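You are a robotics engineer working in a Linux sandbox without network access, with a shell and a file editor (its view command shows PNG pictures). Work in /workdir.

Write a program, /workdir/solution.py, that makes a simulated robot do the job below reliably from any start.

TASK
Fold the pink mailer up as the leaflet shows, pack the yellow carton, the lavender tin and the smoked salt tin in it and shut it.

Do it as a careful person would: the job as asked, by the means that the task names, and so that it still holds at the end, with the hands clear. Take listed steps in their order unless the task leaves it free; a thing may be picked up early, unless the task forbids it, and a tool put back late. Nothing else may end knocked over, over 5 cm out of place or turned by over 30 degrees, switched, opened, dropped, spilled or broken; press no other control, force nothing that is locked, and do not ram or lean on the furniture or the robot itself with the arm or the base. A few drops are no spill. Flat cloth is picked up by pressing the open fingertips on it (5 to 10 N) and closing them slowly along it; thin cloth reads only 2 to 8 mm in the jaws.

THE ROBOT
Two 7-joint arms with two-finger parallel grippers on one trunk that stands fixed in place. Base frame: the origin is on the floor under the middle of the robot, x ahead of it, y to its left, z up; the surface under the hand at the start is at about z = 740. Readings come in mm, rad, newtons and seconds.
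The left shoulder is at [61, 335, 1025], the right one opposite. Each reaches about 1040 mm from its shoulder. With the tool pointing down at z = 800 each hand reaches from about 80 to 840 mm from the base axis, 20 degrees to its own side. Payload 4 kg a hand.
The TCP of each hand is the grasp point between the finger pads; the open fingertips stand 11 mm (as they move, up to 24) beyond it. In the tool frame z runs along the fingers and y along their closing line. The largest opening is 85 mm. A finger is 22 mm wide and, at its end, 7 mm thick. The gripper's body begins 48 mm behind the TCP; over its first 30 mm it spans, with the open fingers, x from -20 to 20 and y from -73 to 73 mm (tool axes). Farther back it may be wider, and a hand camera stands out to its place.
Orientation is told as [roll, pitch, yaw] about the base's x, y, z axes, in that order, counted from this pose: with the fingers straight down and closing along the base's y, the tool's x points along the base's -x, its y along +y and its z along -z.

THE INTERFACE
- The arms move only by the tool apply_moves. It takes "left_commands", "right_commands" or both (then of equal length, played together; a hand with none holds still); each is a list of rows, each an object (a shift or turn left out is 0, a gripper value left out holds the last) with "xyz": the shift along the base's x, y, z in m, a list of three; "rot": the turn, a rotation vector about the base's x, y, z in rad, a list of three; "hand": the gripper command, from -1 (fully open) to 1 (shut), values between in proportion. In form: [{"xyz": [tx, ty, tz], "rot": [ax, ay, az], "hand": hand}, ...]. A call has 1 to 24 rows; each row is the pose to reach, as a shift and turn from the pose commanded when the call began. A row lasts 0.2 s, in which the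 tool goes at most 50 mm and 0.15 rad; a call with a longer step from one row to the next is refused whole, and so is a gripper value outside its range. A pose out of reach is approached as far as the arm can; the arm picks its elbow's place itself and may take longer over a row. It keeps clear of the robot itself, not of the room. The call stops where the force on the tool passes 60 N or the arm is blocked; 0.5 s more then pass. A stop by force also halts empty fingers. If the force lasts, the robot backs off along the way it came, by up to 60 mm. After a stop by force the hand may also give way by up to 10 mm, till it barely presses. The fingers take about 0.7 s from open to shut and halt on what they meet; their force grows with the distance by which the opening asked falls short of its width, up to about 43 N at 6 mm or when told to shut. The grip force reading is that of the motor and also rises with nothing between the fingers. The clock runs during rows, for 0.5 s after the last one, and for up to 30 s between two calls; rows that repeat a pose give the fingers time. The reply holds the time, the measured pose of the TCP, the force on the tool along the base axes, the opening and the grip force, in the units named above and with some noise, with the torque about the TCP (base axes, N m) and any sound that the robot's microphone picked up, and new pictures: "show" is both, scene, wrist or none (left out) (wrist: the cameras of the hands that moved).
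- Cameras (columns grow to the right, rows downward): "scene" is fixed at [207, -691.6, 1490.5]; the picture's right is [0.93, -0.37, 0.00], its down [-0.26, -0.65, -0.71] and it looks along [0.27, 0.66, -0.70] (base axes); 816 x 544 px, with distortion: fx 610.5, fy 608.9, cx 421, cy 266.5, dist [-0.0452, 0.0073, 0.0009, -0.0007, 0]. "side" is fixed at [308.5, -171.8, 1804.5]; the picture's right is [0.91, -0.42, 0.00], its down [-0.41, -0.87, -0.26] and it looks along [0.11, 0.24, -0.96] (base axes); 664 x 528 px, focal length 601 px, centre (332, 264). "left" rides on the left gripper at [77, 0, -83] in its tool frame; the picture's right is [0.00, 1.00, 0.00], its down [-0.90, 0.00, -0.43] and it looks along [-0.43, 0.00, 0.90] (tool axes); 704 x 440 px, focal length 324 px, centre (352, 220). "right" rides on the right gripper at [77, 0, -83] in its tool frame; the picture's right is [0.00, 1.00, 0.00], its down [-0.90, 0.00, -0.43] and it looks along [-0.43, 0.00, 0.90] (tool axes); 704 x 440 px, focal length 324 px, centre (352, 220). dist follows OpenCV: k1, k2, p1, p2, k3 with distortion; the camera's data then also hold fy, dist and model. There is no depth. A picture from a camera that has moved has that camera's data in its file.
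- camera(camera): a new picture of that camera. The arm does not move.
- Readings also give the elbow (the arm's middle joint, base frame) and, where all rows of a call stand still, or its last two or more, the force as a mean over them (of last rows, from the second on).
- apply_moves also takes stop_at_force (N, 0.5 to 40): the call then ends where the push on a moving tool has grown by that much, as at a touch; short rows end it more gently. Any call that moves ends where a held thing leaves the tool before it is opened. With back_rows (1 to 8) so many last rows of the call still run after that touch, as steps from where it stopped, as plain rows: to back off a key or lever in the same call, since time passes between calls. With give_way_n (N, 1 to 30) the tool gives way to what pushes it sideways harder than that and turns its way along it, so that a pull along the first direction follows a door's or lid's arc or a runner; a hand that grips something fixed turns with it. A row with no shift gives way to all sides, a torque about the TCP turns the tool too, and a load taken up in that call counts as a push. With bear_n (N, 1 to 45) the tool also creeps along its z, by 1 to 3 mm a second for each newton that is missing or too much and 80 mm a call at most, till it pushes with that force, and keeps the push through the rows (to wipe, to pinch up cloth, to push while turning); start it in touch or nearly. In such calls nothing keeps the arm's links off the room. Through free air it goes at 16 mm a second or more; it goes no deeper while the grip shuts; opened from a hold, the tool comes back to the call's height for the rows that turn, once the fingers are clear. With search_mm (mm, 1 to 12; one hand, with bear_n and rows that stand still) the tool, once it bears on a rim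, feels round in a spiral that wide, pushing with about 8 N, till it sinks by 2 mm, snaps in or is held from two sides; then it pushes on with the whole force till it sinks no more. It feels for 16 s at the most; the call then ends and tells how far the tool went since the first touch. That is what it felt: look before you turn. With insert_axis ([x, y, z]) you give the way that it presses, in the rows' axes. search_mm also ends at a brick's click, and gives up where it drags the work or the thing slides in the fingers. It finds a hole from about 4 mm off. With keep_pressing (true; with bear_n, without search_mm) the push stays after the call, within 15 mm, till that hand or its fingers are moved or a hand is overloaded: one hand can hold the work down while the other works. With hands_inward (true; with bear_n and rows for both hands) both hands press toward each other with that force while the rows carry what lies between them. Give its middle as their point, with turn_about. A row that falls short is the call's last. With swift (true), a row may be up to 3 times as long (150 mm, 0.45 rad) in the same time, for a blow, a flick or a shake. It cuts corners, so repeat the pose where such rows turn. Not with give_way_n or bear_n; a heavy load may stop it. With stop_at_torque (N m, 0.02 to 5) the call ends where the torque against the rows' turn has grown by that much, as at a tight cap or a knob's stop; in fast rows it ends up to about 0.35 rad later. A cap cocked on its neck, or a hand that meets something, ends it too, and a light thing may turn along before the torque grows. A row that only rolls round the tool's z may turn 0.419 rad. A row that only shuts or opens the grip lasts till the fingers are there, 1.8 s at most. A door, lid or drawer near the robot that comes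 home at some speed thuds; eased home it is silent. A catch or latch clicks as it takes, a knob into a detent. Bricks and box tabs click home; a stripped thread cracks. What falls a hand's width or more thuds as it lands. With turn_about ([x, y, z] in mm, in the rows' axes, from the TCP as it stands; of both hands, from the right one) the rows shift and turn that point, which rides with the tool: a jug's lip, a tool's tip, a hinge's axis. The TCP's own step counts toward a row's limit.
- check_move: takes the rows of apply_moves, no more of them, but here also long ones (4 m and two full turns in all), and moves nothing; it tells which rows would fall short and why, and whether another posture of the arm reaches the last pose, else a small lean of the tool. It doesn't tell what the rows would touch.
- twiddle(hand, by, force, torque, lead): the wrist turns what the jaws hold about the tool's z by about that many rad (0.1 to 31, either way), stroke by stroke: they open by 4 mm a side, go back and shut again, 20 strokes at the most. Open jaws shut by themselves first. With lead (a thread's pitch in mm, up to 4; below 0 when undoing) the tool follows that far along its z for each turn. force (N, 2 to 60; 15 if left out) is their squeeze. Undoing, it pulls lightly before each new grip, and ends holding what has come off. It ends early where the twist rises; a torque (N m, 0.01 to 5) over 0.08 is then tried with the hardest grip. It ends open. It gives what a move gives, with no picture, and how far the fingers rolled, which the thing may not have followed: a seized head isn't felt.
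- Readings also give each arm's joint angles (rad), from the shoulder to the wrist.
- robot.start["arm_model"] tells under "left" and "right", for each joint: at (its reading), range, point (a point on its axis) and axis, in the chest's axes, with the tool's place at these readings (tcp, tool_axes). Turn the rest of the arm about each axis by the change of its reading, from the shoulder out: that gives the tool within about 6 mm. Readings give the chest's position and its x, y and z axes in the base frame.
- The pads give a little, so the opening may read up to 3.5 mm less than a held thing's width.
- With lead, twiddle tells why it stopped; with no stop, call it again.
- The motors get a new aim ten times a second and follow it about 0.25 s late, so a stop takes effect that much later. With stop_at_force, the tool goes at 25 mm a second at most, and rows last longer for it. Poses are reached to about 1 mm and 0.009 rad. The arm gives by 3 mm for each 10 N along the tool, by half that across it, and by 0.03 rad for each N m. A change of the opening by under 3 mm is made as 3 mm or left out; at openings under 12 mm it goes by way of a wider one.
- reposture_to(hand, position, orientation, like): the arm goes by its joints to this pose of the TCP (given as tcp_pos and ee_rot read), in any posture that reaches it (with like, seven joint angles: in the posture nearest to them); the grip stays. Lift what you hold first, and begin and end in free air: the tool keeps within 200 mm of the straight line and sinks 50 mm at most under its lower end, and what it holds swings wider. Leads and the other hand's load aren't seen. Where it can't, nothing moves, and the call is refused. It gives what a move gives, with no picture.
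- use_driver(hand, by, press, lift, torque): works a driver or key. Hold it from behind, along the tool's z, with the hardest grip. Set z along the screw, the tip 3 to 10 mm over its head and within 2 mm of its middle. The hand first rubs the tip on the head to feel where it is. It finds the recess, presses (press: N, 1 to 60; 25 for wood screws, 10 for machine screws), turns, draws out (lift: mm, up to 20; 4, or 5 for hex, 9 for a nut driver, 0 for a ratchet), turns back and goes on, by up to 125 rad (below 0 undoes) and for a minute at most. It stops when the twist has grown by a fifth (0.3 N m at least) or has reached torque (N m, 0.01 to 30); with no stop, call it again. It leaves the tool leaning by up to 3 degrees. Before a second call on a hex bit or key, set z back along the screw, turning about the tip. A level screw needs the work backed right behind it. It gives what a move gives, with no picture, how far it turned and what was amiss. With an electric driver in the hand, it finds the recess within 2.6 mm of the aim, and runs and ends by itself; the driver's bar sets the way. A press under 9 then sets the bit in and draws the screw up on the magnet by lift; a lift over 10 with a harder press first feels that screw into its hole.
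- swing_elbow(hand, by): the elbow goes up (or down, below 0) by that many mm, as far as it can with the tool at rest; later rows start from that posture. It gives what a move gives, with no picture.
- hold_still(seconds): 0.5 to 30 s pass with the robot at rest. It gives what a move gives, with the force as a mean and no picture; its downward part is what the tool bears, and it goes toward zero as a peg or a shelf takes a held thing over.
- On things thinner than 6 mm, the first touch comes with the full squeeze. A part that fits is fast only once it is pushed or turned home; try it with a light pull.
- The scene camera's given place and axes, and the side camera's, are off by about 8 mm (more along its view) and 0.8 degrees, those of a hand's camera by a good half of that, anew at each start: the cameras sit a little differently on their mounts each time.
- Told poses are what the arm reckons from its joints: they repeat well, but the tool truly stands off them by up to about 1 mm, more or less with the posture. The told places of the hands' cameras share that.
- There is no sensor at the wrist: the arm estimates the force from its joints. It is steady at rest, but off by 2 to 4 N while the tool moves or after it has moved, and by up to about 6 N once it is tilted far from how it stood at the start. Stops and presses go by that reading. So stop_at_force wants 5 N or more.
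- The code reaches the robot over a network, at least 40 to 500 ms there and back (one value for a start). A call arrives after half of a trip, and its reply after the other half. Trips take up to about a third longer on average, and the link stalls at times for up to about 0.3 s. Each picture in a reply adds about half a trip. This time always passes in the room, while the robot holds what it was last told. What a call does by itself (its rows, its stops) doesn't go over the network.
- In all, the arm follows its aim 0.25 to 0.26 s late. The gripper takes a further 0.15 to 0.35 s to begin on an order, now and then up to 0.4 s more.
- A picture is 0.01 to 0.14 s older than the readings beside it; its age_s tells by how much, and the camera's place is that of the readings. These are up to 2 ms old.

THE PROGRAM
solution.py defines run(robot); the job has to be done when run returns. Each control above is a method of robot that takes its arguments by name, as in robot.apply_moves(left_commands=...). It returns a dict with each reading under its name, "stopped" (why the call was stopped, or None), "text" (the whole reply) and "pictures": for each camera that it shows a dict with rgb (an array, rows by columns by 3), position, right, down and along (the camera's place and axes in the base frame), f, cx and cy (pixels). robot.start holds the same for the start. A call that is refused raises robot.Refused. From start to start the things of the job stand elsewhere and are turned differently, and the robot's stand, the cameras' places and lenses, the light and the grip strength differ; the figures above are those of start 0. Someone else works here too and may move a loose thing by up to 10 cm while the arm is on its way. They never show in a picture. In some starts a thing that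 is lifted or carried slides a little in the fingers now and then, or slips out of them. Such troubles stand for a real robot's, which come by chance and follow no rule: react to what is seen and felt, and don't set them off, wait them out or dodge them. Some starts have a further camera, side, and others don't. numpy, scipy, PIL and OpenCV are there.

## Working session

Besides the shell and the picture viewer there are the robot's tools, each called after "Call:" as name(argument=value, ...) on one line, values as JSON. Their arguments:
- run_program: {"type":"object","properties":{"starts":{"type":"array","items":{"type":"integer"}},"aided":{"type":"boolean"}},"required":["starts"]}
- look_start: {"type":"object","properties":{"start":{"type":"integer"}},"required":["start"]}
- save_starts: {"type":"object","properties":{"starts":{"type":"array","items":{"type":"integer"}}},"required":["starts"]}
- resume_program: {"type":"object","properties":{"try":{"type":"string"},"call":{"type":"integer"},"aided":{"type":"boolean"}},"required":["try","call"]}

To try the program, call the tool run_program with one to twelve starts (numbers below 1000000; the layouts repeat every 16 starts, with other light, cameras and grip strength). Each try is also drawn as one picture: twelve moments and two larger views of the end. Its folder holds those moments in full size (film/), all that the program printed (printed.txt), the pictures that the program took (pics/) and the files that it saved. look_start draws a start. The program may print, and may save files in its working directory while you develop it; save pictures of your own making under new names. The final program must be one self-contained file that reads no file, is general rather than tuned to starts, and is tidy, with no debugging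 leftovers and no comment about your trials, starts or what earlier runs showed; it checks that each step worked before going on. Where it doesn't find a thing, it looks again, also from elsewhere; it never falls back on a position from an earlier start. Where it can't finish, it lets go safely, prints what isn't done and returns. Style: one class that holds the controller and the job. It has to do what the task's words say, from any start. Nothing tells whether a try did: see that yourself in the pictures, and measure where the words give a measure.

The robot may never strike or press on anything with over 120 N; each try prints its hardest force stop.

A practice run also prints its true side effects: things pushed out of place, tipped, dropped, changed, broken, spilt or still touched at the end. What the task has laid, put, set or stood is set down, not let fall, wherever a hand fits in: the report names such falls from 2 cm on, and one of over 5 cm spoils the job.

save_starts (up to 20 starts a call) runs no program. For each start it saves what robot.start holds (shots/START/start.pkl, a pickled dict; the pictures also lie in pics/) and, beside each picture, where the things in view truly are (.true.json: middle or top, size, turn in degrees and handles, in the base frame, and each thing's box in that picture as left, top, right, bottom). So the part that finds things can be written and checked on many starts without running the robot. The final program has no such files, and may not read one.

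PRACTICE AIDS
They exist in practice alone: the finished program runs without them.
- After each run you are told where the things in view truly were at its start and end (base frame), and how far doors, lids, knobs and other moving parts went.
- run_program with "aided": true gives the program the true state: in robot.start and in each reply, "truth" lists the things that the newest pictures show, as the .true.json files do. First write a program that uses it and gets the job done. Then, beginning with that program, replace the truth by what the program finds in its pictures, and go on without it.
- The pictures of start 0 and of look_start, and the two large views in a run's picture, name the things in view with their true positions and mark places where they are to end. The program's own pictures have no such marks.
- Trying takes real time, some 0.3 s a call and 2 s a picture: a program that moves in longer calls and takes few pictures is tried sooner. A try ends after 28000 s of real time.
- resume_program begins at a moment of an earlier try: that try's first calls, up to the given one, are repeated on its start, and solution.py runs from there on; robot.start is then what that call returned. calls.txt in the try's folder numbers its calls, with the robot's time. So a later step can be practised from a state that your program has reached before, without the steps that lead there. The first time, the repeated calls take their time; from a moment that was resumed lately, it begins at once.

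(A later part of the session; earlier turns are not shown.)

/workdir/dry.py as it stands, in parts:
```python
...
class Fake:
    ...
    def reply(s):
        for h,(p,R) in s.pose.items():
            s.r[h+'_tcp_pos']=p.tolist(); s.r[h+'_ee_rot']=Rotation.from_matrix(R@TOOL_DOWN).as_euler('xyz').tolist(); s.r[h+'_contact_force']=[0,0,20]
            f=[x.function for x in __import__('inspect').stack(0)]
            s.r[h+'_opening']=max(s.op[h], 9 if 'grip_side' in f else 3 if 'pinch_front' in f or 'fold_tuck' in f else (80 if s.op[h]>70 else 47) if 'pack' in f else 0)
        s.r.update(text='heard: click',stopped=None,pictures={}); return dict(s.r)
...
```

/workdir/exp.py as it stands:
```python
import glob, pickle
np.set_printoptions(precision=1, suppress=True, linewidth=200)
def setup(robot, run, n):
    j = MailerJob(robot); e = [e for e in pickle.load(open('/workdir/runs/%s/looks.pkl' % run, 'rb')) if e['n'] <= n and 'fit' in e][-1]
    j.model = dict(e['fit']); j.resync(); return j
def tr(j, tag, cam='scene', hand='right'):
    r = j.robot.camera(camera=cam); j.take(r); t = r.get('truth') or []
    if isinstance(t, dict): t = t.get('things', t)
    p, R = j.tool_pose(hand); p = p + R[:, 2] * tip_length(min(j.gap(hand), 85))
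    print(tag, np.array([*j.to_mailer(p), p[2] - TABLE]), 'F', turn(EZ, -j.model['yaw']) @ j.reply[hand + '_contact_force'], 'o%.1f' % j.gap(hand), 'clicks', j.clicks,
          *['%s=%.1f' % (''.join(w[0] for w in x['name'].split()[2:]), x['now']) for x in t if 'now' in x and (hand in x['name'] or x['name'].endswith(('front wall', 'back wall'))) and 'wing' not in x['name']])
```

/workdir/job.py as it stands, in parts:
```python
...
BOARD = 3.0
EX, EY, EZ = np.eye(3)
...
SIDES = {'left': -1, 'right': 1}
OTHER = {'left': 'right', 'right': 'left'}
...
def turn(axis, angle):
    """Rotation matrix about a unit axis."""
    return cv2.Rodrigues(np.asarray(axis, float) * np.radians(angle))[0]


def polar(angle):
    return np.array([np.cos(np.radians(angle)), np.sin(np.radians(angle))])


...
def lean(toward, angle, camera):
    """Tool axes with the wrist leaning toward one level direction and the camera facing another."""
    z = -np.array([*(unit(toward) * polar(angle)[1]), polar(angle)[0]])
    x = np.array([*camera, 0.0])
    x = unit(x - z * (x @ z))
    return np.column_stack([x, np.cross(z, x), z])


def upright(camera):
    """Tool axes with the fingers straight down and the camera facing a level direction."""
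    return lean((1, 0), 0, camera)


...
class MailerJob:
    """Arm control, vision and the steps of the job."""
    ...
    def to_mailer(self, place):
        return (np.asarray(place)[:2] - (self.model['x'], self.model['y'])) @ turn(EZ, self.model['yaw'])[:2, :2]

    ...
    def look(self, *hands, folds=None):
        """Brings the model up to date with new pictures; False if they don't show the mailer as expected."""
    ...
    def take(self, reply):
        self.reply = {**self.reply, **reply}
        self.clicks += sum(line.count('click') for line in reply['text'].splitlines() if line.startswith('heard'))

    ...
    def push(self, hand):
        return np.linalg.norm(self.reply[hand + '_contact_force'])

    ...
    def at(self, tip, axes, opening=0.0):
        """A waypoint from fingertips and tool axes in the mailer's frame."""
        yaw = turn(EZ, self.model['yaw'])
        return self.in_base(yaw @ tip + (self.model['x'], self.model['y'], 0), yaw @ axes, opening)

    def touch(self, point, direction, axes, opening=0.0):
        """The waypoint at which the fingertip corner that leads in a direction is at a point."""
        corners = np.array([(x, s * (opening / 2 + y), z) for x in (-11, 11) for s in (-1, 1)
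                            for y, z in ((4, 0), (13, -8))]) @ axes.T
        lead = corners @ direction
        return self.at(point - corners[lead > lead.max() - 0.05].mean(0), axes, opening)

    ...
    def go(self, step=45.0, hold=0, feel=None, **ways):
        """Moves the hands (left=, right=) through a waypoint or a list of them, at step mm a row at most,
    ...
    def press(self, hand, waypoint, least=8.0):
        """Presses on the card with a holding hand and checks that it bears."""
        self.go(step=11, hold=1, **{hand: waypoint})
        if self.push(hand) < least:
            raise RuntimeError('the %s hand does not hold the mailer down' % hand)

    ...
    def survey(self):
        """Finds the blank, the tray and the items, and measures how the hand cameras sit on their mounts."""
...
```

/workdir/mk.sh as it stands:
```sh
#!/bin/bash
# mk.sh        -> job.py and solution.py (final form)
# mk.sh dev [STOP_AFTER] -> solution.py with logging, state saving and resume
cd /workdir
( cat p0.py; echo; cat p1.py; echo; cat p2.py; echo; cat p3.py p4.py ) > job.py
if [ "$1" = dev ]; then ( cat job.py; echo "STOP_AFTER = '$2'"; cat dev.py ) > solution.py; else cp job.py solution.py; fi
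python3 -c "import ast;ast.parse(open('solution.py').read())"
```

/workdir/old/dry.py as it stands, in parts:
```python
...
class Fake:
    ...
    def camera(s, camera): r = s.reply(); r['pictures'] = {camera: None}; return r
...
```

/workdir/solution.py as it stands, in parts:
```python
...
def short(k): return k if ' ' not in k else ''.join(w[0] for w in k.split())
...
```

Call:
run_program(starts=[105,104], aided=true)

```text
start 105: the program ran to its end; ended at 119 s after 48 calls; force stops 1, the hardest at 60 N; side effects: none; picture: runs/056_start105/film.png
truly, at the start (base frame, mm): pink mailer middle [312.0, 215.0, 741.0], turned -99.0 degrees; yellow carton middle [390.0, -310.0, 755.0], turned 2.0 degrees; pink mailer inside top [316.0, 214.0, 743.0], turned -99.0 degrees; lavender tin middle [384.0, -150.0, 756.0], turned 2.0 degrees; smoked salt tin middle [387.0, -230.0, 756.0], turned 2.0 degrees; orange prep tray middle [387.0, -232.0, 745.0], turned 2.0 degrees; pink mailer left lid wing middle [493.0, 288.0, 741.0], turned to 0.0 degrees (shut 90.0, open 0.0); pink mailer lid middle [477.0, 190.0, 741.0], turned to -0.0 degrees (shut 90.0, open 0.0); pink mailer left back ear middle [411.0, 310.0, 741.0], turned to 0.0 degrees (shut 90.0, open 0.0); pink mailer tuck flap middle [556.0, 177.0, 741.0], turned to -0.0 degrees (shut 90.0, open 0.0); pink mailer back wall middle [396.0, 202.0, 741.0], turned to -0.0 degrees (shut 90.0, open 0.0); napkin middle [576.0, -434.0, 757.0], its own corners [[554.0, -435.0, 740.0], [508.0, -507.0, 741.0], [603.0, -436.0, 741.0], [611.0, -310.0, 743.0]], 23% lying open; pink mailer right lid wing middle [463.0, 91.0, 741.0], turned to 0.0 degrees (shut 90.0, open 0.0); pink mailer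 left outer wall middle [330.0, 333.0, 741.0], turned to -0.0 degrees (shut 90.0, open 0.0); pink mailer right back ear middle [378.0, 95.0, 741.0], turned to 0.0 degrees (shut 90.0, open 0.0); pink mailer left wall top middle [335.0, 366.0, 741.0], turned to 0.0 degrees (shut 90.0, open 0.0)
truly, at the end (base frame, mm): pink mailer middle [317.0, 215.0, 742.0], turned -96.0 degrees; yellow carton middle [390.0, -310.0, 755.0], turned 2.0 degrees; pink mailer inside top [321.0, 214.0, 743.0], turned -96.0 degrees; lavender tin middle [384.0, -150.0, 756.0], turned 2.0 degrees; smoked salt tin middle [387.0, -230.0, 756.0], turned 2.0 degrees; pink mailer left front ear middle [262.0, 330.0, 768.0], turned to 0.0 degrees (shut 90.0, open 0.0); pink mailer right front ear middle [241.0, 113.0, 768.0], turned to 0.3 degrees (shut 90.0, open 0.0); pink mailer right wall top middle [302.0, 63.0, 742.0], turned to -0.1 degrees (shut 90.0, open 0.0); pink mailer right inner wall middle [299.0, 30.0, 742.0], turned to -0.0 degrees (shut 90.0, open 0.0); pink mailer left wall top middle [332.0, 367.0, 742.0], turned to -0.1 degrees (shut 90.0, open 0.0); pink mailer left inner wall middle [336.0, 400.0, 742.0], turned to -0.0 degrees (shut 90.0, open 0.0); pink mailer right outer wall middle [306.0, 96.0, 742.0], turned to 0.3 degrees (shut 90.0, open 0.0); pink mailer left outer wall middle [329.0, 333.0, 742.0], turned to 0.1 degrees (shut 90.0, open 0.0); pink mailer right back ear middle [389.0, 98.0, 742.0], turned to 0.5 degrees (shut 90.0, open 0.0); pink mailer left back ear middle [411.0, 315.0, 742.0], turned to 0.1 degrees (shut 90.0, open 0.0); pink mailer front wall middle [251.0, 221.0, 769.0], turned to 65.7 degrees (shut 90.0, open 0.0)
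truly, parts that move: pink mailer left lid wing turns from 90 (shut) to 0 (open) degrees: 0 at the start, 0 to 0.2 on the way, 0.2 at the end; pink mailer lid turns from 90 (shut) to 0 (open) degrees: -0 at the start, -0.1 to -0 on the way, -0.1 at the end; pink mailer left back ear turns from 90 (shut) to 0 (open) degrees: 0 at the start, 0 to 0.1 on the way, 0.1 at the end; pink mailer tuck flap turns from 90 (shut) to 0 (open) degrees: -0 at the start, -0 to -0 on the way, -0 at the end; pink mailer back wall turns from 90 (shut) to 0 (open) degrees: -0 at the start, -0 to 0.2 on the way, 0.1 at the end; pink mailer right lid wing turns from 90 (shut) to 0 (open) degrees: 0 at the start, 0 to 0 on the way, 0 at the end; pink mailer left outer wall turns from 90 (shut) to 0 (open) degrees: -0 at the start, -0 to 0.4 on the way, 0.1 at the end; pink mailer right back ear turns from 90 (shut) to 0 (open) degrees: 0 at the start, 0 to 0.5 on the way, 0.5 at the end
raising the front wall: stopped in row 3 (left hand): the force on the tool passed its limit at 60 N (the readings are from after the stop); the commanded pose is now the measured one
11-48 117s front wall x3 sup 0.89 front=65(66)
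stop

start 104: the program ran to its end; ended at 48 s after 23 calls; force stops 0; side effects: none; picture: runs/056_start104/film.png
truly, at the start (base frame, mm): pink mailer middle [339.0, 149.0, 741.0], turned -75.0 degrees; yellow carton middle [306.0, -183.0, 755.0], turned -163.0 degrees; pink mailer inside top [343.0, 150.0, 743.0], turned -75.0 degrees; lavender tin middle [354.0, -336.0, 756.0], turned -163.0 degrees; smoked salt tin middle [330.0, -260.0, 756.0], turned -163.0 degrees; pink mailer right lid wing middle [527.0, 97.0, 741.0], turned to 0.0 degrees (shut 90.0, open 0.0); pink mailer lid middle [500.0, 193.0, 741.0], turned to -0.0 degrees (shut 90.0, open 0.0); pink mailer tuck flap middle [577.0, 214.0, 741.0], turned to -0.0 degrees (shut 90.0, open 0.0); pink mailer right back ear middle [448.0, 66.0, 741.0], turned to 0.0 degrees (shut 90.0, open 0.0); pink mailer back wall middle [421.0, 172.0, 741.0], turned to -0.0 degrees (shut 90.0, open 0.0); mailer leaflet middle [755.0, 43.0, 873.0], turned -87.0 degrees; pink mailer left lid wing middle [475.0, 289.0, 741.0], turned to 0.0 degrees (shut 90.0, open 0.0); pink mailer right outer wall middle [370.0, 35.0, 741.0], turned to -0.0 degrees (shut 90.0, open 0.0); pink mailer right wall top middle [379.0, 2.0, 741.0], turned to 0.0 degrees (shut 90.0, open 0.0); pink mailer left back ear middle [391.0, 276.0, 741.0], turned to 0.0 degrees (shut 90.0, open 0.0); pink mailer right inner wall middle [388.0, -30.0, 741.0], turned to 0.0 degrees (shut 90.0, open 0.0)
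truly, at the end (base frame, mm): pink mailer middle [339.0, 148.0, 742.0], turned -73.0 degrees; yellow carton middle [306.0, -183.0, 755.0], turned -163.0 degrees; pink mailer inside top [342.0, 149.0, 743.0], turned -73.0 degrees; lavender tin middle [354.0, -336.0, 756.0], turned -163.0 degrees; smoked salt tin middle [330.0, -260.0, 756.0], turned -163.0 degrees; pink mailer right front ear middle [307.0, 25.0, 768.0], turned to 0.2 degrees (shut 90.0, open 0.0); pink mailer left wall top middle [294.0, 294.0, 742.0], turned to -0.0 degrees (shut 90.0, open 0.0); pink mailer left inner wall middle [284.0, 326.0, 742.0], turned to -0.0 degrees (shut 90.0, open 0.0); pink mailer left outer wall middle [304.0, 262.0, 742.0], turned to 0.1 degrees (shut 90.0, open 0.0); pink mailer right wall top middle [383.0, 2.0, 742.0], turned to -0.0 degrees (shut 90.0, open 0.0); pink mailer left front ear middle [243.0, 232.0, 768.0], turned to 0.0 degrees (shut 90.0, open 0.0); pink mailer right outer wall middle [374.0, 34.0, 742.0], turned to 0.1 degrees (shut 90.0, open 0.0); pink mailer right inner wall middle [393.0, -30.0, 742.0], turned to -0.0 degrees (shut 90.0, open 0.0); pink mailer left back ear middle [386.0, 276.0, 742.0], turned to 0.0 degrees (shut 90.0, open 0.0); pink mailer front wall middle [275.0, 128.0, 769.0], turned to 64.7 degrees (shut 90.0, open 0.0); pink mailer left lid wing middle [470.0, 292.0, 742.0], turned to -0.0 degrees (shut 90.0, open 0.0)
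truly, parts that move: pink mailer right lid wing turns from 90 (shut) to 0 (open) degrees: 0 at the start, 0 to 0 on the way, 0 at the end; pink mailer lid turns from 90 (shut) to 0 (open) degrees: -0 at the start, -0 to -0 on the way, -0 at the end; pink mailer tuck flap turns from 90 (shut) to 0 (open) degrees: -0 at the start, -0 to -0 on the way, -0 at the end; pink mailer right back ear turns from 90 (shut) to 0 (open) degrees: 0 at the start, 0 to 0 on the way, 0 at the end; pink mailer back wall turns from 90 (shut) to 0 (open) degrees: -0 at the start, -0 to 0.1 on the way, 0 at the end; pink mailer left lid wing turns from 90 (shut) to 0 (open) degrees: 0 at the start, 0 to 0 on the way, -0 at the end; pink mailer right outer wall turns from 90 (shut) to 0 (open) degrees: -0 at the start, -0 to 0.3 on the way, 0.1 at the end; pink mailer right wall top turns from 90 (shut) to 0 (open) degrees: 0 at the start, 0 to 0 on the way, -0 at the end
stop
```

```bash
cd /workdir && sed -n 5,60p runs/056_start105/log.txt | cut -c1-150; sed -n 5,14p runs/056_start104/log.txt | cut -c1-150
```

```text
[11 22s] ===== raising the front wall
[12 30s]   go L [-16.7  33.2  42.2] F[ 1.5 -1.1 -0.2] o0.0 R [  45.7 -134.8  109.4] F[ 0.5  1.  -0.8] o0.0
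[13 32s]   go L [-15.8  33.    3.5] F[-2.4 -5.7 27.5] o0.0 R [  45.8 -135.1  109.6] F[-0.   1.5 -0.8] o0.0
[14 32s] LOOK r sup 0.84 cpu 0.0 x=312 y=214 yaw=-99
[15 34s]   go L [-15.7  33.2   3.5] F[-2.5 -6.  27.7] o0.0 R [  45.5 -135.3   10.4] F[0.  1.1 0.8] o0.0
[16 36s] right hand out of reach, approached as far as the arm can: row 2 (row 2: the arm would meet the robot's body; short by 6.0 mm and 
[16 36s]   go L [-15.7  33.1   3.4] F[-3.2 -6.9 34.8] o0.0 R [  45.4 -135.6    4.5] F[-0.6  0.7 -0.8] o0.0
[17 40s] right hand out of reach, approached as far as the arm can: row 16 (row 16: the arm would meet the robot's body; short by 3.0 mm an
[17 40s]   go L [-15.7  33.2   3.4] F[-3.2 -6.7 34.7] o0.0 R [  44.8 -133.8    3.9] F[-0.1 -0.   1.4] o0.0
[18 44s]   go L [-15.6  33.4   3.4] F[-2.9 -6.4 35. ] o0.0 R [ 45.3 -34.8  34. ] F[ 0.7 -0.4 -0.1] o0.0
[19 46s]   go L [-15.6  33.4   3.4] F[-3.3 -6.4 34.9] o0.0 R [ 45.2 -86.5  48.8] F[ 0.3  0.7 -0.4] o0.0
[20 48s]   go L [-16.6  38.4 111.8] F[-1.  -2.3 -0.2] o0.0 R [  45.  -104.4  130.3] F[-1.9  2.6  1.4] o0.0
[21 53s]   go L [-145.9  -32.9  150.1] F[ 1.1 -1.9 -0.3] o30.8 R [150.4   8.7 150.6] F[0.1 0.1 0.1] o30.8
[23 53s] LOOK lr sup 0.82 cpu 0.4 x=313 y=214 yaw=-99 front=29(-0)
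[24 60s]   go L [-16.3  33.5  41.3] F[-0.2 -2.3 -0.4] o0.0 R [  44.6 -134.8  109.8] F[-0.4  1.9  0.5] o0.0
[25 62s]   go L [-16.4  33.6   3.5] F[-2.9 -3.2 27. ] o0.0 R [  44.8 -134.9  109.9] F[-0.7  1.1  0.8] o0.0
[26 62s] LOOK r sup 0.72 cpu 0.0 x=313 y=218(215) yaw=-99 front=24(0)
[27 65s]   go L [-12.9  33.6   3.5] F[-3.  -3.1 27.1] o0.0 R [  45.2 -134.7   10.6] F[-2.3  0.2  0.5] o0.0
[28 66s] right hand out of reach, approached as far as the arm can: row 2 (row 2: the arm would meet the robot's body; short by 5.0 mm and 
[28 66s]   go L [-12.9  33.6   3.4] F[ 2.4 -5.6 36.8] o0.0 R [  45.3 -135.1    4.2] F[-1.9  1.3 -1.3] o0.0
[29 70s]   go L [-13.   33.9   3.4] F[ 2.3 -5.5 36.2] o0.0 R [  44.9 -126.4    0.9] F[-1.4 -1.8  0.8] o0.0
[30 72s] STOP stopped in row 3 (left hand): the force on the tool passed its limit at 60 N (the readings are from after the 
[30 72s]   go L [-14.   35.8   5.2] F[ 0.7 -0.6  6.8] o1.2 R [  45.4 -124.4    1. ] F[ 0.3  2.9 -1.1] o0.0
[31 76s]   go L [-50.   28.6 237.2] F[-0.1 -1.1 -0.2] o16.8 R [  45.4 -124.7    1. ] F[ 1.1  2.1 -1.2] o0.0
[32 80s]   go L [-49.9  28.9 237.1] F[-0.3 -1.4  0.1] o16.8 R [  45.5 -123.2  236.4] F[-0.6  1.7 -1.7] o16.0
[33 84s]   go L [-145.9  -38.1  250.5] F[-0.1 -2.  -0.1] o30.8 R [151.    8.7 250.3] F[-0.6 -0.3  0.2] o30.0
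[34 86s]   go L [-145.3  -38.2  150.6] F[ 1.3 -2.  -1.1] o30.8 R [150.9   9.1 150.2] F[-1.3  1.6  0.6] o30.0
[36 86s] LOOK lr sup 0.80 cpu 0.4 x=317 y=215 yaw=-97 front=26(1)
[37 94s]   go L [-16.6  33.2  42. ] F[ 0.3 -1.8  0.6] o0.0 R [  45.  -134.6  109.8] F[-1.  -0.2 -0.6] o0.0
[38 96s]   go L [-16.5  33.8   3.6] F[-3.2 -4.3 29.4] o0.0 R [  45.1 -135.   110.1] F[-1.1 -0.2 -0.6] o0.0
[39 96s] LOOK r sup 0.58 cpu 0.0 x=319(317) y=216 yaw=-98 front=23(1)
[39 96s] LOOK r sup 0.88 cpu 0.1 x=317 y=215 yaw=-97 front=2
[40 98s]   go L [-16.5  33.8   3.6] F[-3.4 -4.1 29.3] o0.0 R [  45.6 -135.4   10.8] F[ 1.6 -0.3 -1.1] o0.0
[41 101s]   go L [-16.5  34.    3.6] F[-4.   2.4 34.8] o0.0 R [  45.  -126.3   -0.3] F[ -0.  -15.4   1.5] o0.0
[42 105s]   go L [-16.3  34.6   3.5] F[-1.9  3.9 34.3] o0.0 R [  45.2 -123.7    0.7] F[-1.2 -0.7 -2.6] o0.0
[43 109s]   go L [-16.2  34.7   3.5] F[-1.9  4.  34.2] o0.0 R [ 44.8 -38.8  34.7] F[ 0.5 -3.4  1.3] o0.0
[44 111s]   go L [-16.2  34.6   3.5] F[-1.6  4.1 34.3] o0.0 R [ 45.7 -87.8  47.9] F[-1.1  0.4  1.2] o0.0
[45 113s]   go L [-15.9  33.2 111.4] F[ 0.8 -2.7  0.4] o0.0 R [  45.3 -105.2  130.3] F[ 0.1  2.7 -0.5] o0.0
[46 117s]   go L [-147.5  -33.2  149.6] F[-0.2 -1.8 -0.5] o30.8 R [150.4   3.5 150.1] F[-1.1  2.4  0.5] o30.4
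[48 117s] LOOK lr sup 0.89 cpu 0.4 x=318 y=214 yaw=-96 front=65
[48 117s] DONE 11-48 117s front wall x3 sup 0.89 front=65(66)
[11 19s] ===== raising the front wall
[12 27s]   go L [-17.1  31.5  41.6] F[0.4 0.3 1.6] o0.0 R [  44.7 -134.7  109.8] F[-0.4 -0.8  1. ] o0.0
[13 29s]   go L [-16.5  32.    3. ] F[-5.8  2.4 30.4] o0.0 R [  44.6 -134.9  109.9] F[-0.8 -0.8  1.1] o0.0
[14 29s] LOOK r sup 0.86 cpu 0.0 x=338 y=149 yaw=-75
[15 30s]   go L [-17.   32.4   3.1] F[-5.4  2.4 30.2] o0.0 R [  44.6 -134.7   10.4] F[0.  0.  1.9] o0.0
[16 33s]   go L [-16.8  32.4   3. ] F[-7.3 10.9 35.7] o0.0 R [  44.3 -124.9    0.8] F[  0.3 -20.1  10.8] o0.0
[17 37s]   go L [-16.4  33.6   2.9] F[-5.5 11.7 36.4] o0.0 R [  45.1 -123.4    0.4] F[ 1.3 -1.2  0.6] o0.0
[18 41s]   go L [-16.2  33.4   3. ] F[-5.3 11.6 36.5] o0.0 R [ 44.2 -37.9  33.5] F[ 0.9 -4.3  1.8] o0.0
[19 43s]   go L [-16.1  33.3   3. ] F[-5.3 11.7 36.8] o0.0 R [ 45.  -87.3  47.5] F[ 0.6 -0.4  0.4] o0.0
[20 44s]   go L [-16.8  31.4 111.1] F[-1.  -0.3  1.8] o0.0 R [  44.6 -104.8  129.5] F[-0.3 -0.2  0.8] o0.0
```

```bash
cd /workdir && sed -n 28,31p runs/056_start105/calls.txt; cat > e.py <<'E'
def run(robot):
    j = setup(robot, '056_start105', 29); j.aim['right'] = (*j.aim['right'][:2], 0.0)
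    def finger(out, z): return j.at((45, -65 - out, z), upright((0, 1)))
    def show(tag):
        r = j.reply; print(tag, r['clock'], np.array(r['left_tcp_pos']), np.array(r['left_contact_force']), np.round(r['left_torque'], 2).tolist(), r['left_opening'], r['left_grip_force'], np.round(r['left_joint angles'], 3).tolist(), 'R', np.array(r['right_contact_force']), (r['stopped'] or '')[:40])
    show('start')
    for a in range(5, 31, 5):
        try: j.go(step=15, right=finger(*(47 * polar(a))))
        except RuntimeError as e: pass
        show(a)
    print(j.reply['text'][:1500])
E
./mk.sh; ( cat job.py exp.py e.py ) > solution.py; grep -h "robot's body" runs/04[6-9]_*/log.txt runs/05[23]_*/log.txt | cut -c1-150 | head -20; grep -l "robot's body" runs/04[6-9]_*/log.txt runs/05[23]_*/log.txt
```

```text
28 65.9 s apply_moves
29 70.2 s apply_moves
30 71.6 s apply_moves
31 76.4 s apply_moves
[246 496s] STOP stopped in row 5 (right hand): the arm was blocked (forearm on the robot's body); the commanded pose is now th
[249 505s] STOP stopped in row 8 (right hand): the arm was blocked (arm near the robot's body); the commanded pose is now the 
[15 30s] right hand out of reach, approached as far as the arm can: row 5 (row 5: the arm would meet the robot's body; short by 5.0 mm and 
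[15 27s] right hand out of reach, approached as far as the arm can: row 5 (row 5: the arm would meet the robot's body; short by 7.0 mm and 
[15 29s] right hand out of reach, approached as far as the arm can: row 5 (row 5: the arm would meet the robot's body; short by 5.0 mm and 
[17 34s] right hand out of reach, approached as far as the arm can: row 15 (row 15: the arm would meet the robot's body; short by 3.0 mm an
runs/046_start23/log.txt
runs/046_start25/log.txt
runs/047_start41/log.txt
runs/048_start57/log.txt
```

Call:
resume_program(try="056_start105", call=29, aided=true)

```text
start 105: the program ran to its end; ended at 78 s after 6 calls; force stops 1, the hardest at 60 N; side effects: gift box is still touched; picture: runs/057_start105/film.png
truly, at the start (base frame, mm): pink mailer middle [312.0, 215.0, 741.0], turned -99.0 degrees; yellow carton middle [390.0, -310.0, 755.0], turned 2.0 degrees; pink mailer inside top [316.0, 214.0, 743.0], turned -99.0 degrees; lavender tin middle [384.0, -150.0, 756.0], turned 2.0 degrees; smoked salt tin middle [387.0, -230.0, 756.0], turned 2.0 degrees; orange prep tray middle [387.0, -232.0, 745.0], turned 2.0 degrees; pink mailer left lid wing middle [493.0, 288.0, 741.0], turned to 0.0 degrees (shut 90.0, open 0.0); pink mailer lid middle [477.0, 190.0, 741.0], turned to -0.0 degrees (shut 90.0, open 0.0); pink mailer left back ear middle [411.0, 310.0, 741.0], turned to 0.0 degrees (shut 90.0, open 0.0); pink mailer tuck flap middle [556.0, 177.0, 741.0], turned to -0.0 degrees (shut 90.0, open 0.0); pink mailer back wall middle [396.0, 202.0, 741.0], turned to -0.0 degrees (shut 90.0, open 0.0); napkin middle [576.0, -434.0, 757.0], its own corners [[554.0, -435.0, 740.0], [508.0, -507.0, 741.0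], [603.0, -436.0, 741.0], [611.0, -310.0, 743.0]], 23% lying open; pink mailer right lid wing middle [463.0, 91.0, 741.0], turned to 0.0 degrees (shut 90.0, open 0.0); pink mailer left outer wall middle [330.0, 333.0, 741.0], turned to -0.0 degrees (shut 90.0, open 0.0); pink mailer right back ear middle [378.0, 95.0, 741.0], turned to 0.0 degrees (shut 90.0, open 0.0); pink mailer left wall top middle [335.0, 366.0, 741.0], turned to 0.0 degrees (shut 90.0, open 0.0)
truly, at the end (base frame, mm): pink mailer middle [320.0, 213.0, 741.0], turned -96.0 degrees; yellow carton middle [390.0, -310.0, 755.0], turned 2.0 degrees; pink mailer inside top [324.0, 212.0, 743.0], turned -96.0 degrees; lavender tin middle [384.0, -150.0, 756.0], turned 2.0 degrees; smoked salt tin middle [387.0, -230.0, 756.0], turned 2.0 degrees; pink mailer front wall middle [236.0, 221.0, 742.0], turned to 1.0 degrees (shut 90.0, open 0.0); pink mailer back wall middle [404.0, 204.0, 742.0], turned to 0.1 degrees (shut 90.0, open 0.0); pink mailer right front ear middle [226.0, 113.0, 742.0], turned to 0.4 degrees (shut 90.0, open 0.0); pink mailer left outer wall middle [332.0, 331.0, 742.0], turned to 0.1 degrees (shut 90.0, open 0.0); pink mailer left back ear middle [413.0, 312.0, 742.0], turned to 0.1 degrees (shut 90.0, open 0.0); pink mailer left wall top middle [335.0, 365.0, 742.0], turned to -0.1 degrees (shut 90.0, open 0.0); pink mailer left front ear middle [248.0, 329.0, 742.0], turned to 0.0 degrees (shut 90.0, open 0.0); pink mailer lid middle [486.0, 196.0, 742.0], turned to -0.1 degrees (shut 90.0, open 0.0); pink mailer right outer wall middle [308.0, 94.0, 742.0], turned to 0.5 degrees (shut 90.0, open 0.0); pink mailer right back ear middle [392.0, 96.0, 742.0], turned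 to 0.6 degrees (shut 90.0, open 0.0); pink mailer left lid wing middle [497.0, 295.0, 742.0], turned to 0.0 degrees (shut 90.0, open 0.0)
truly, parts that move: pink mailer left lid wing turns from 90 (shut) to 0 (open) degrees: 0 at the start, 0 to 0 on the way, 0 at the end; pink mailer lid turns from 90 (shut) to 0 (open) degrees: -0 at the start, -0.2 to -0 on the way, -0.1 at the end; pink mailer left back ear turns from 90 (shut) to 0 (open) degrees: 0 at the start, 0 to 0.1 on the way, 0.1 at the end; pink mailer tuck flap turns from 90 (shut) to 0 (open) degrees: -0 at the start, -0 to -0 on the way, -0 at the end; pink mailer back wall turns from 90 (shut) to 0 (open) degrees: -0 at the start, -0 to 0.1 on the way, 0.1 at the end; pink mailer right lid wing turns from 90 (shut) to 0 (open) degrees: 0 at the start, 0 to 0 on the way, 0 at the end; pink mailer left outer wall turns from 90 (shut) to 0 (open) degrees: -0 at the start, -0 to 0.3 on the way, 0.1 at the end; pink mailer right back ear turns from 90 (shut) to 0 (open) degrees: 0 at the start, 0 to 0.6 on the way, 0.6 at the end
start 70.2 [348.1 238.2 763.4] [-5.8 -1.4 36.2] [-0.33, 0.01, 0.28] 0.0 24.2 [-1.038, 1.401, -1.375, 2.334, 1.375, 0.796, 1.972] R [-1.6  1.7  0.8] 
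5 71.6 [351.4 239.3 765.2] [-1.1 -0.3  6.4] [-0.06, 0.0, 0.15] 0.0 0.0 [-1.051, 1.403, -1.377, 2.335, 1.379, 0.789, 1.976] R [ 2.6 -1.  -0.9] stopped in row 1 (left hand): the force 
10 72.8 [351.1 239.3 764.7] [-1.2  0.2  2.8] [-0.1, 0.02, 0.18] 0.0 0.1 [-1.047, 1.401, -1.377, 2.335, 1.381, 0.789, 1.972] R [ 0.3  0.4 -1.7] 
15 73.9 [351.1 239.3 764.7] [-1.4  0.3  2.3] [-0.17, 0.0, 0.19] 0.0 0.0 [-1.047, 1.401, -1.377, 2.335, 1.381, 0.791, 1.972] R [ 0.7  2.2 -0.4] 
20 75.0 [351.1 239.3 764.7] [-1.4  0.3  2.4] [-0.16, 0.01, 0.2] 0.0 0.1 [-1.047, 1.401, -1.377, 2.335, 1.381, 0.791, 1.972] R [ 0.3  0.2 -1.1] 
25 76.2 [351.1 239.3 764.7] [-1.5  0.3  2.3] [-0.18, -0.02, 0.2] 0.0 0.1 [-1.047, 1.401, -1.377, 2.335, 1.381, 0.791, 1.972] R [ 0.7  0.4 -1.4] 
30 77.3 [351.1 239.3 764.7] [-1.4  0.4  2.5] [-0.16, -0.01, 0.17] 0.0 0.0 [-1.047, 1.401, -1.377, 2.335, 1.381, 0.791, 1.972] R [ 0.9  1.  -0.8] 
clock: 77.3
left_tcp_pos: [351.1, 239.3, 764.7]
left_ee_rot: [-0.551, -0.012, 0.003]
left_contact_force: [-1.4, 0.4, 2.5]
left_torque: [-0.16, -0.01, 0.17]
left_opening: 0.0
left_grip_force: 0.0
left_joint angles: [-1.047, 1.401, -1.377, 2.335, 1.381, 0.791, 1.972]
left_elbow: [257.9, 694.1, 1101.8]
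right_tcp_pos: [202.5, 188.5, 787.1]
right_ee_rot: [-0.002, 0.002, 2.986]
right_contact_force: [0.9, 1.0, -0.8]
right_torque: [-0.09, 0.24, 0.15]
right_opening: 0.0
right_grip_force: 26.9
right_joint angles: [1.269, 0.822, -0.054, 1.501, 0.058, 0.817, -1.503]
right_elbow: [157.0, -37.0, 1311.0]
right joints allow a turn about the tool's z of: [1.92, -5.236]
chest position: [-0.0, -0.1, 1024.8]
chest axes: [[1.0, 0.0, 0.0], [0.0, 1.0, 0.0], [0.0, 0.0, 1.0]]
stops so far: 1, the hardest at 60 N
```

```bash
cd /workdir && cat > e.py <<'E'
def run(robot):
    j = MailerJob(robot); j.survey()
    pusher = 'right' if j.model['yaw'] > -115 else 'left'; holder, s = OTHER[pusher], SIDES[pusher]
    V = [(20, 45, 0, 36, 47), (5, 30, 12, 36, 47), (5, 30, 12, 36, 51), (5, 30, 12, 42, 51), (20, 45, 0, 44, 47)] * 2
    for hx, px, tilt, force, r in V:
        holding = turn(EZ, -j.model['yaw']) @ lean((0, s), 30, (-1, 0))
        hold = lambda y, z: j.touch((-hx * s, y, z), -EZ, holding)
        finger = lambda out, z: j.touch((px * s, -65 - out, z), -EZ, lean((s, 0), tilt, (0, 1)))
        out = [(hx, px, tilt, force, r)]; short = []
        def go(**k):
            j.go(**k); short.extend(l[:400] for l in j.reply['text'].splitlines() if 'out of reach' in l)
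        def F(h): return np.round(turn(EZ, -j.model['yaw']) @ j.reply[h + '_contact_force']).astype(int).tolist()
        try:
            go(**{holder: [j.aim[holder], hold(33, 40)], pusher: [finger(68, 110)]})
            j.look(pusher); m0 = dict(j.model)
            j.press(holder, hold(33, BOARD - 12)); low = BOARD - 12 * np.clip(force / j.push(holder), 1, 1.8)
            go(step=30, **{pusher: finger(68, 11)})
            go(step=6, **{holder: hold(28, low), pusher: finger(68, -1)})
            go(step=6, hold=1, **{pusher: finger(r, -1)}); out += ['H', F(holder), 'P', F(pusher)]
            go(step=15, hold=1, **{pusher: [finger(*(r * polar(a))) for a in (5, 10, 15)]}); out += ['lift H', F(holder), 'P', F(pusher)]
            j.take(robot.camera(camera=pusher)); t = j.reply['truth']; t = t.get('things', t) if isinstance(t, dict) else t
            out += ['fw', [x['now'] for x in t if x['name'].endswith('front wall')]]
            go(step=15, **{pusher: [finger(*(r * polar(a))) for a in (8, 3)] + [finger(66, 5)]})
        except RuntimeError as e: out += ['STOP', str(e)[:32]]
        j.go(**{holder: hold(33, 40), pusher: finger(68, 110)}); j.look(pusher)
        print(*out, 'moved %.1f %.1f' % (np.linalg.norm(j.to_mailer((m0['x'], m0['y']))), j.model['yaw'] - m0['yaw']), *short[:1])
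E
( cat job.py exp.py e.py ) > solution.py
```

```text
(no output)
```

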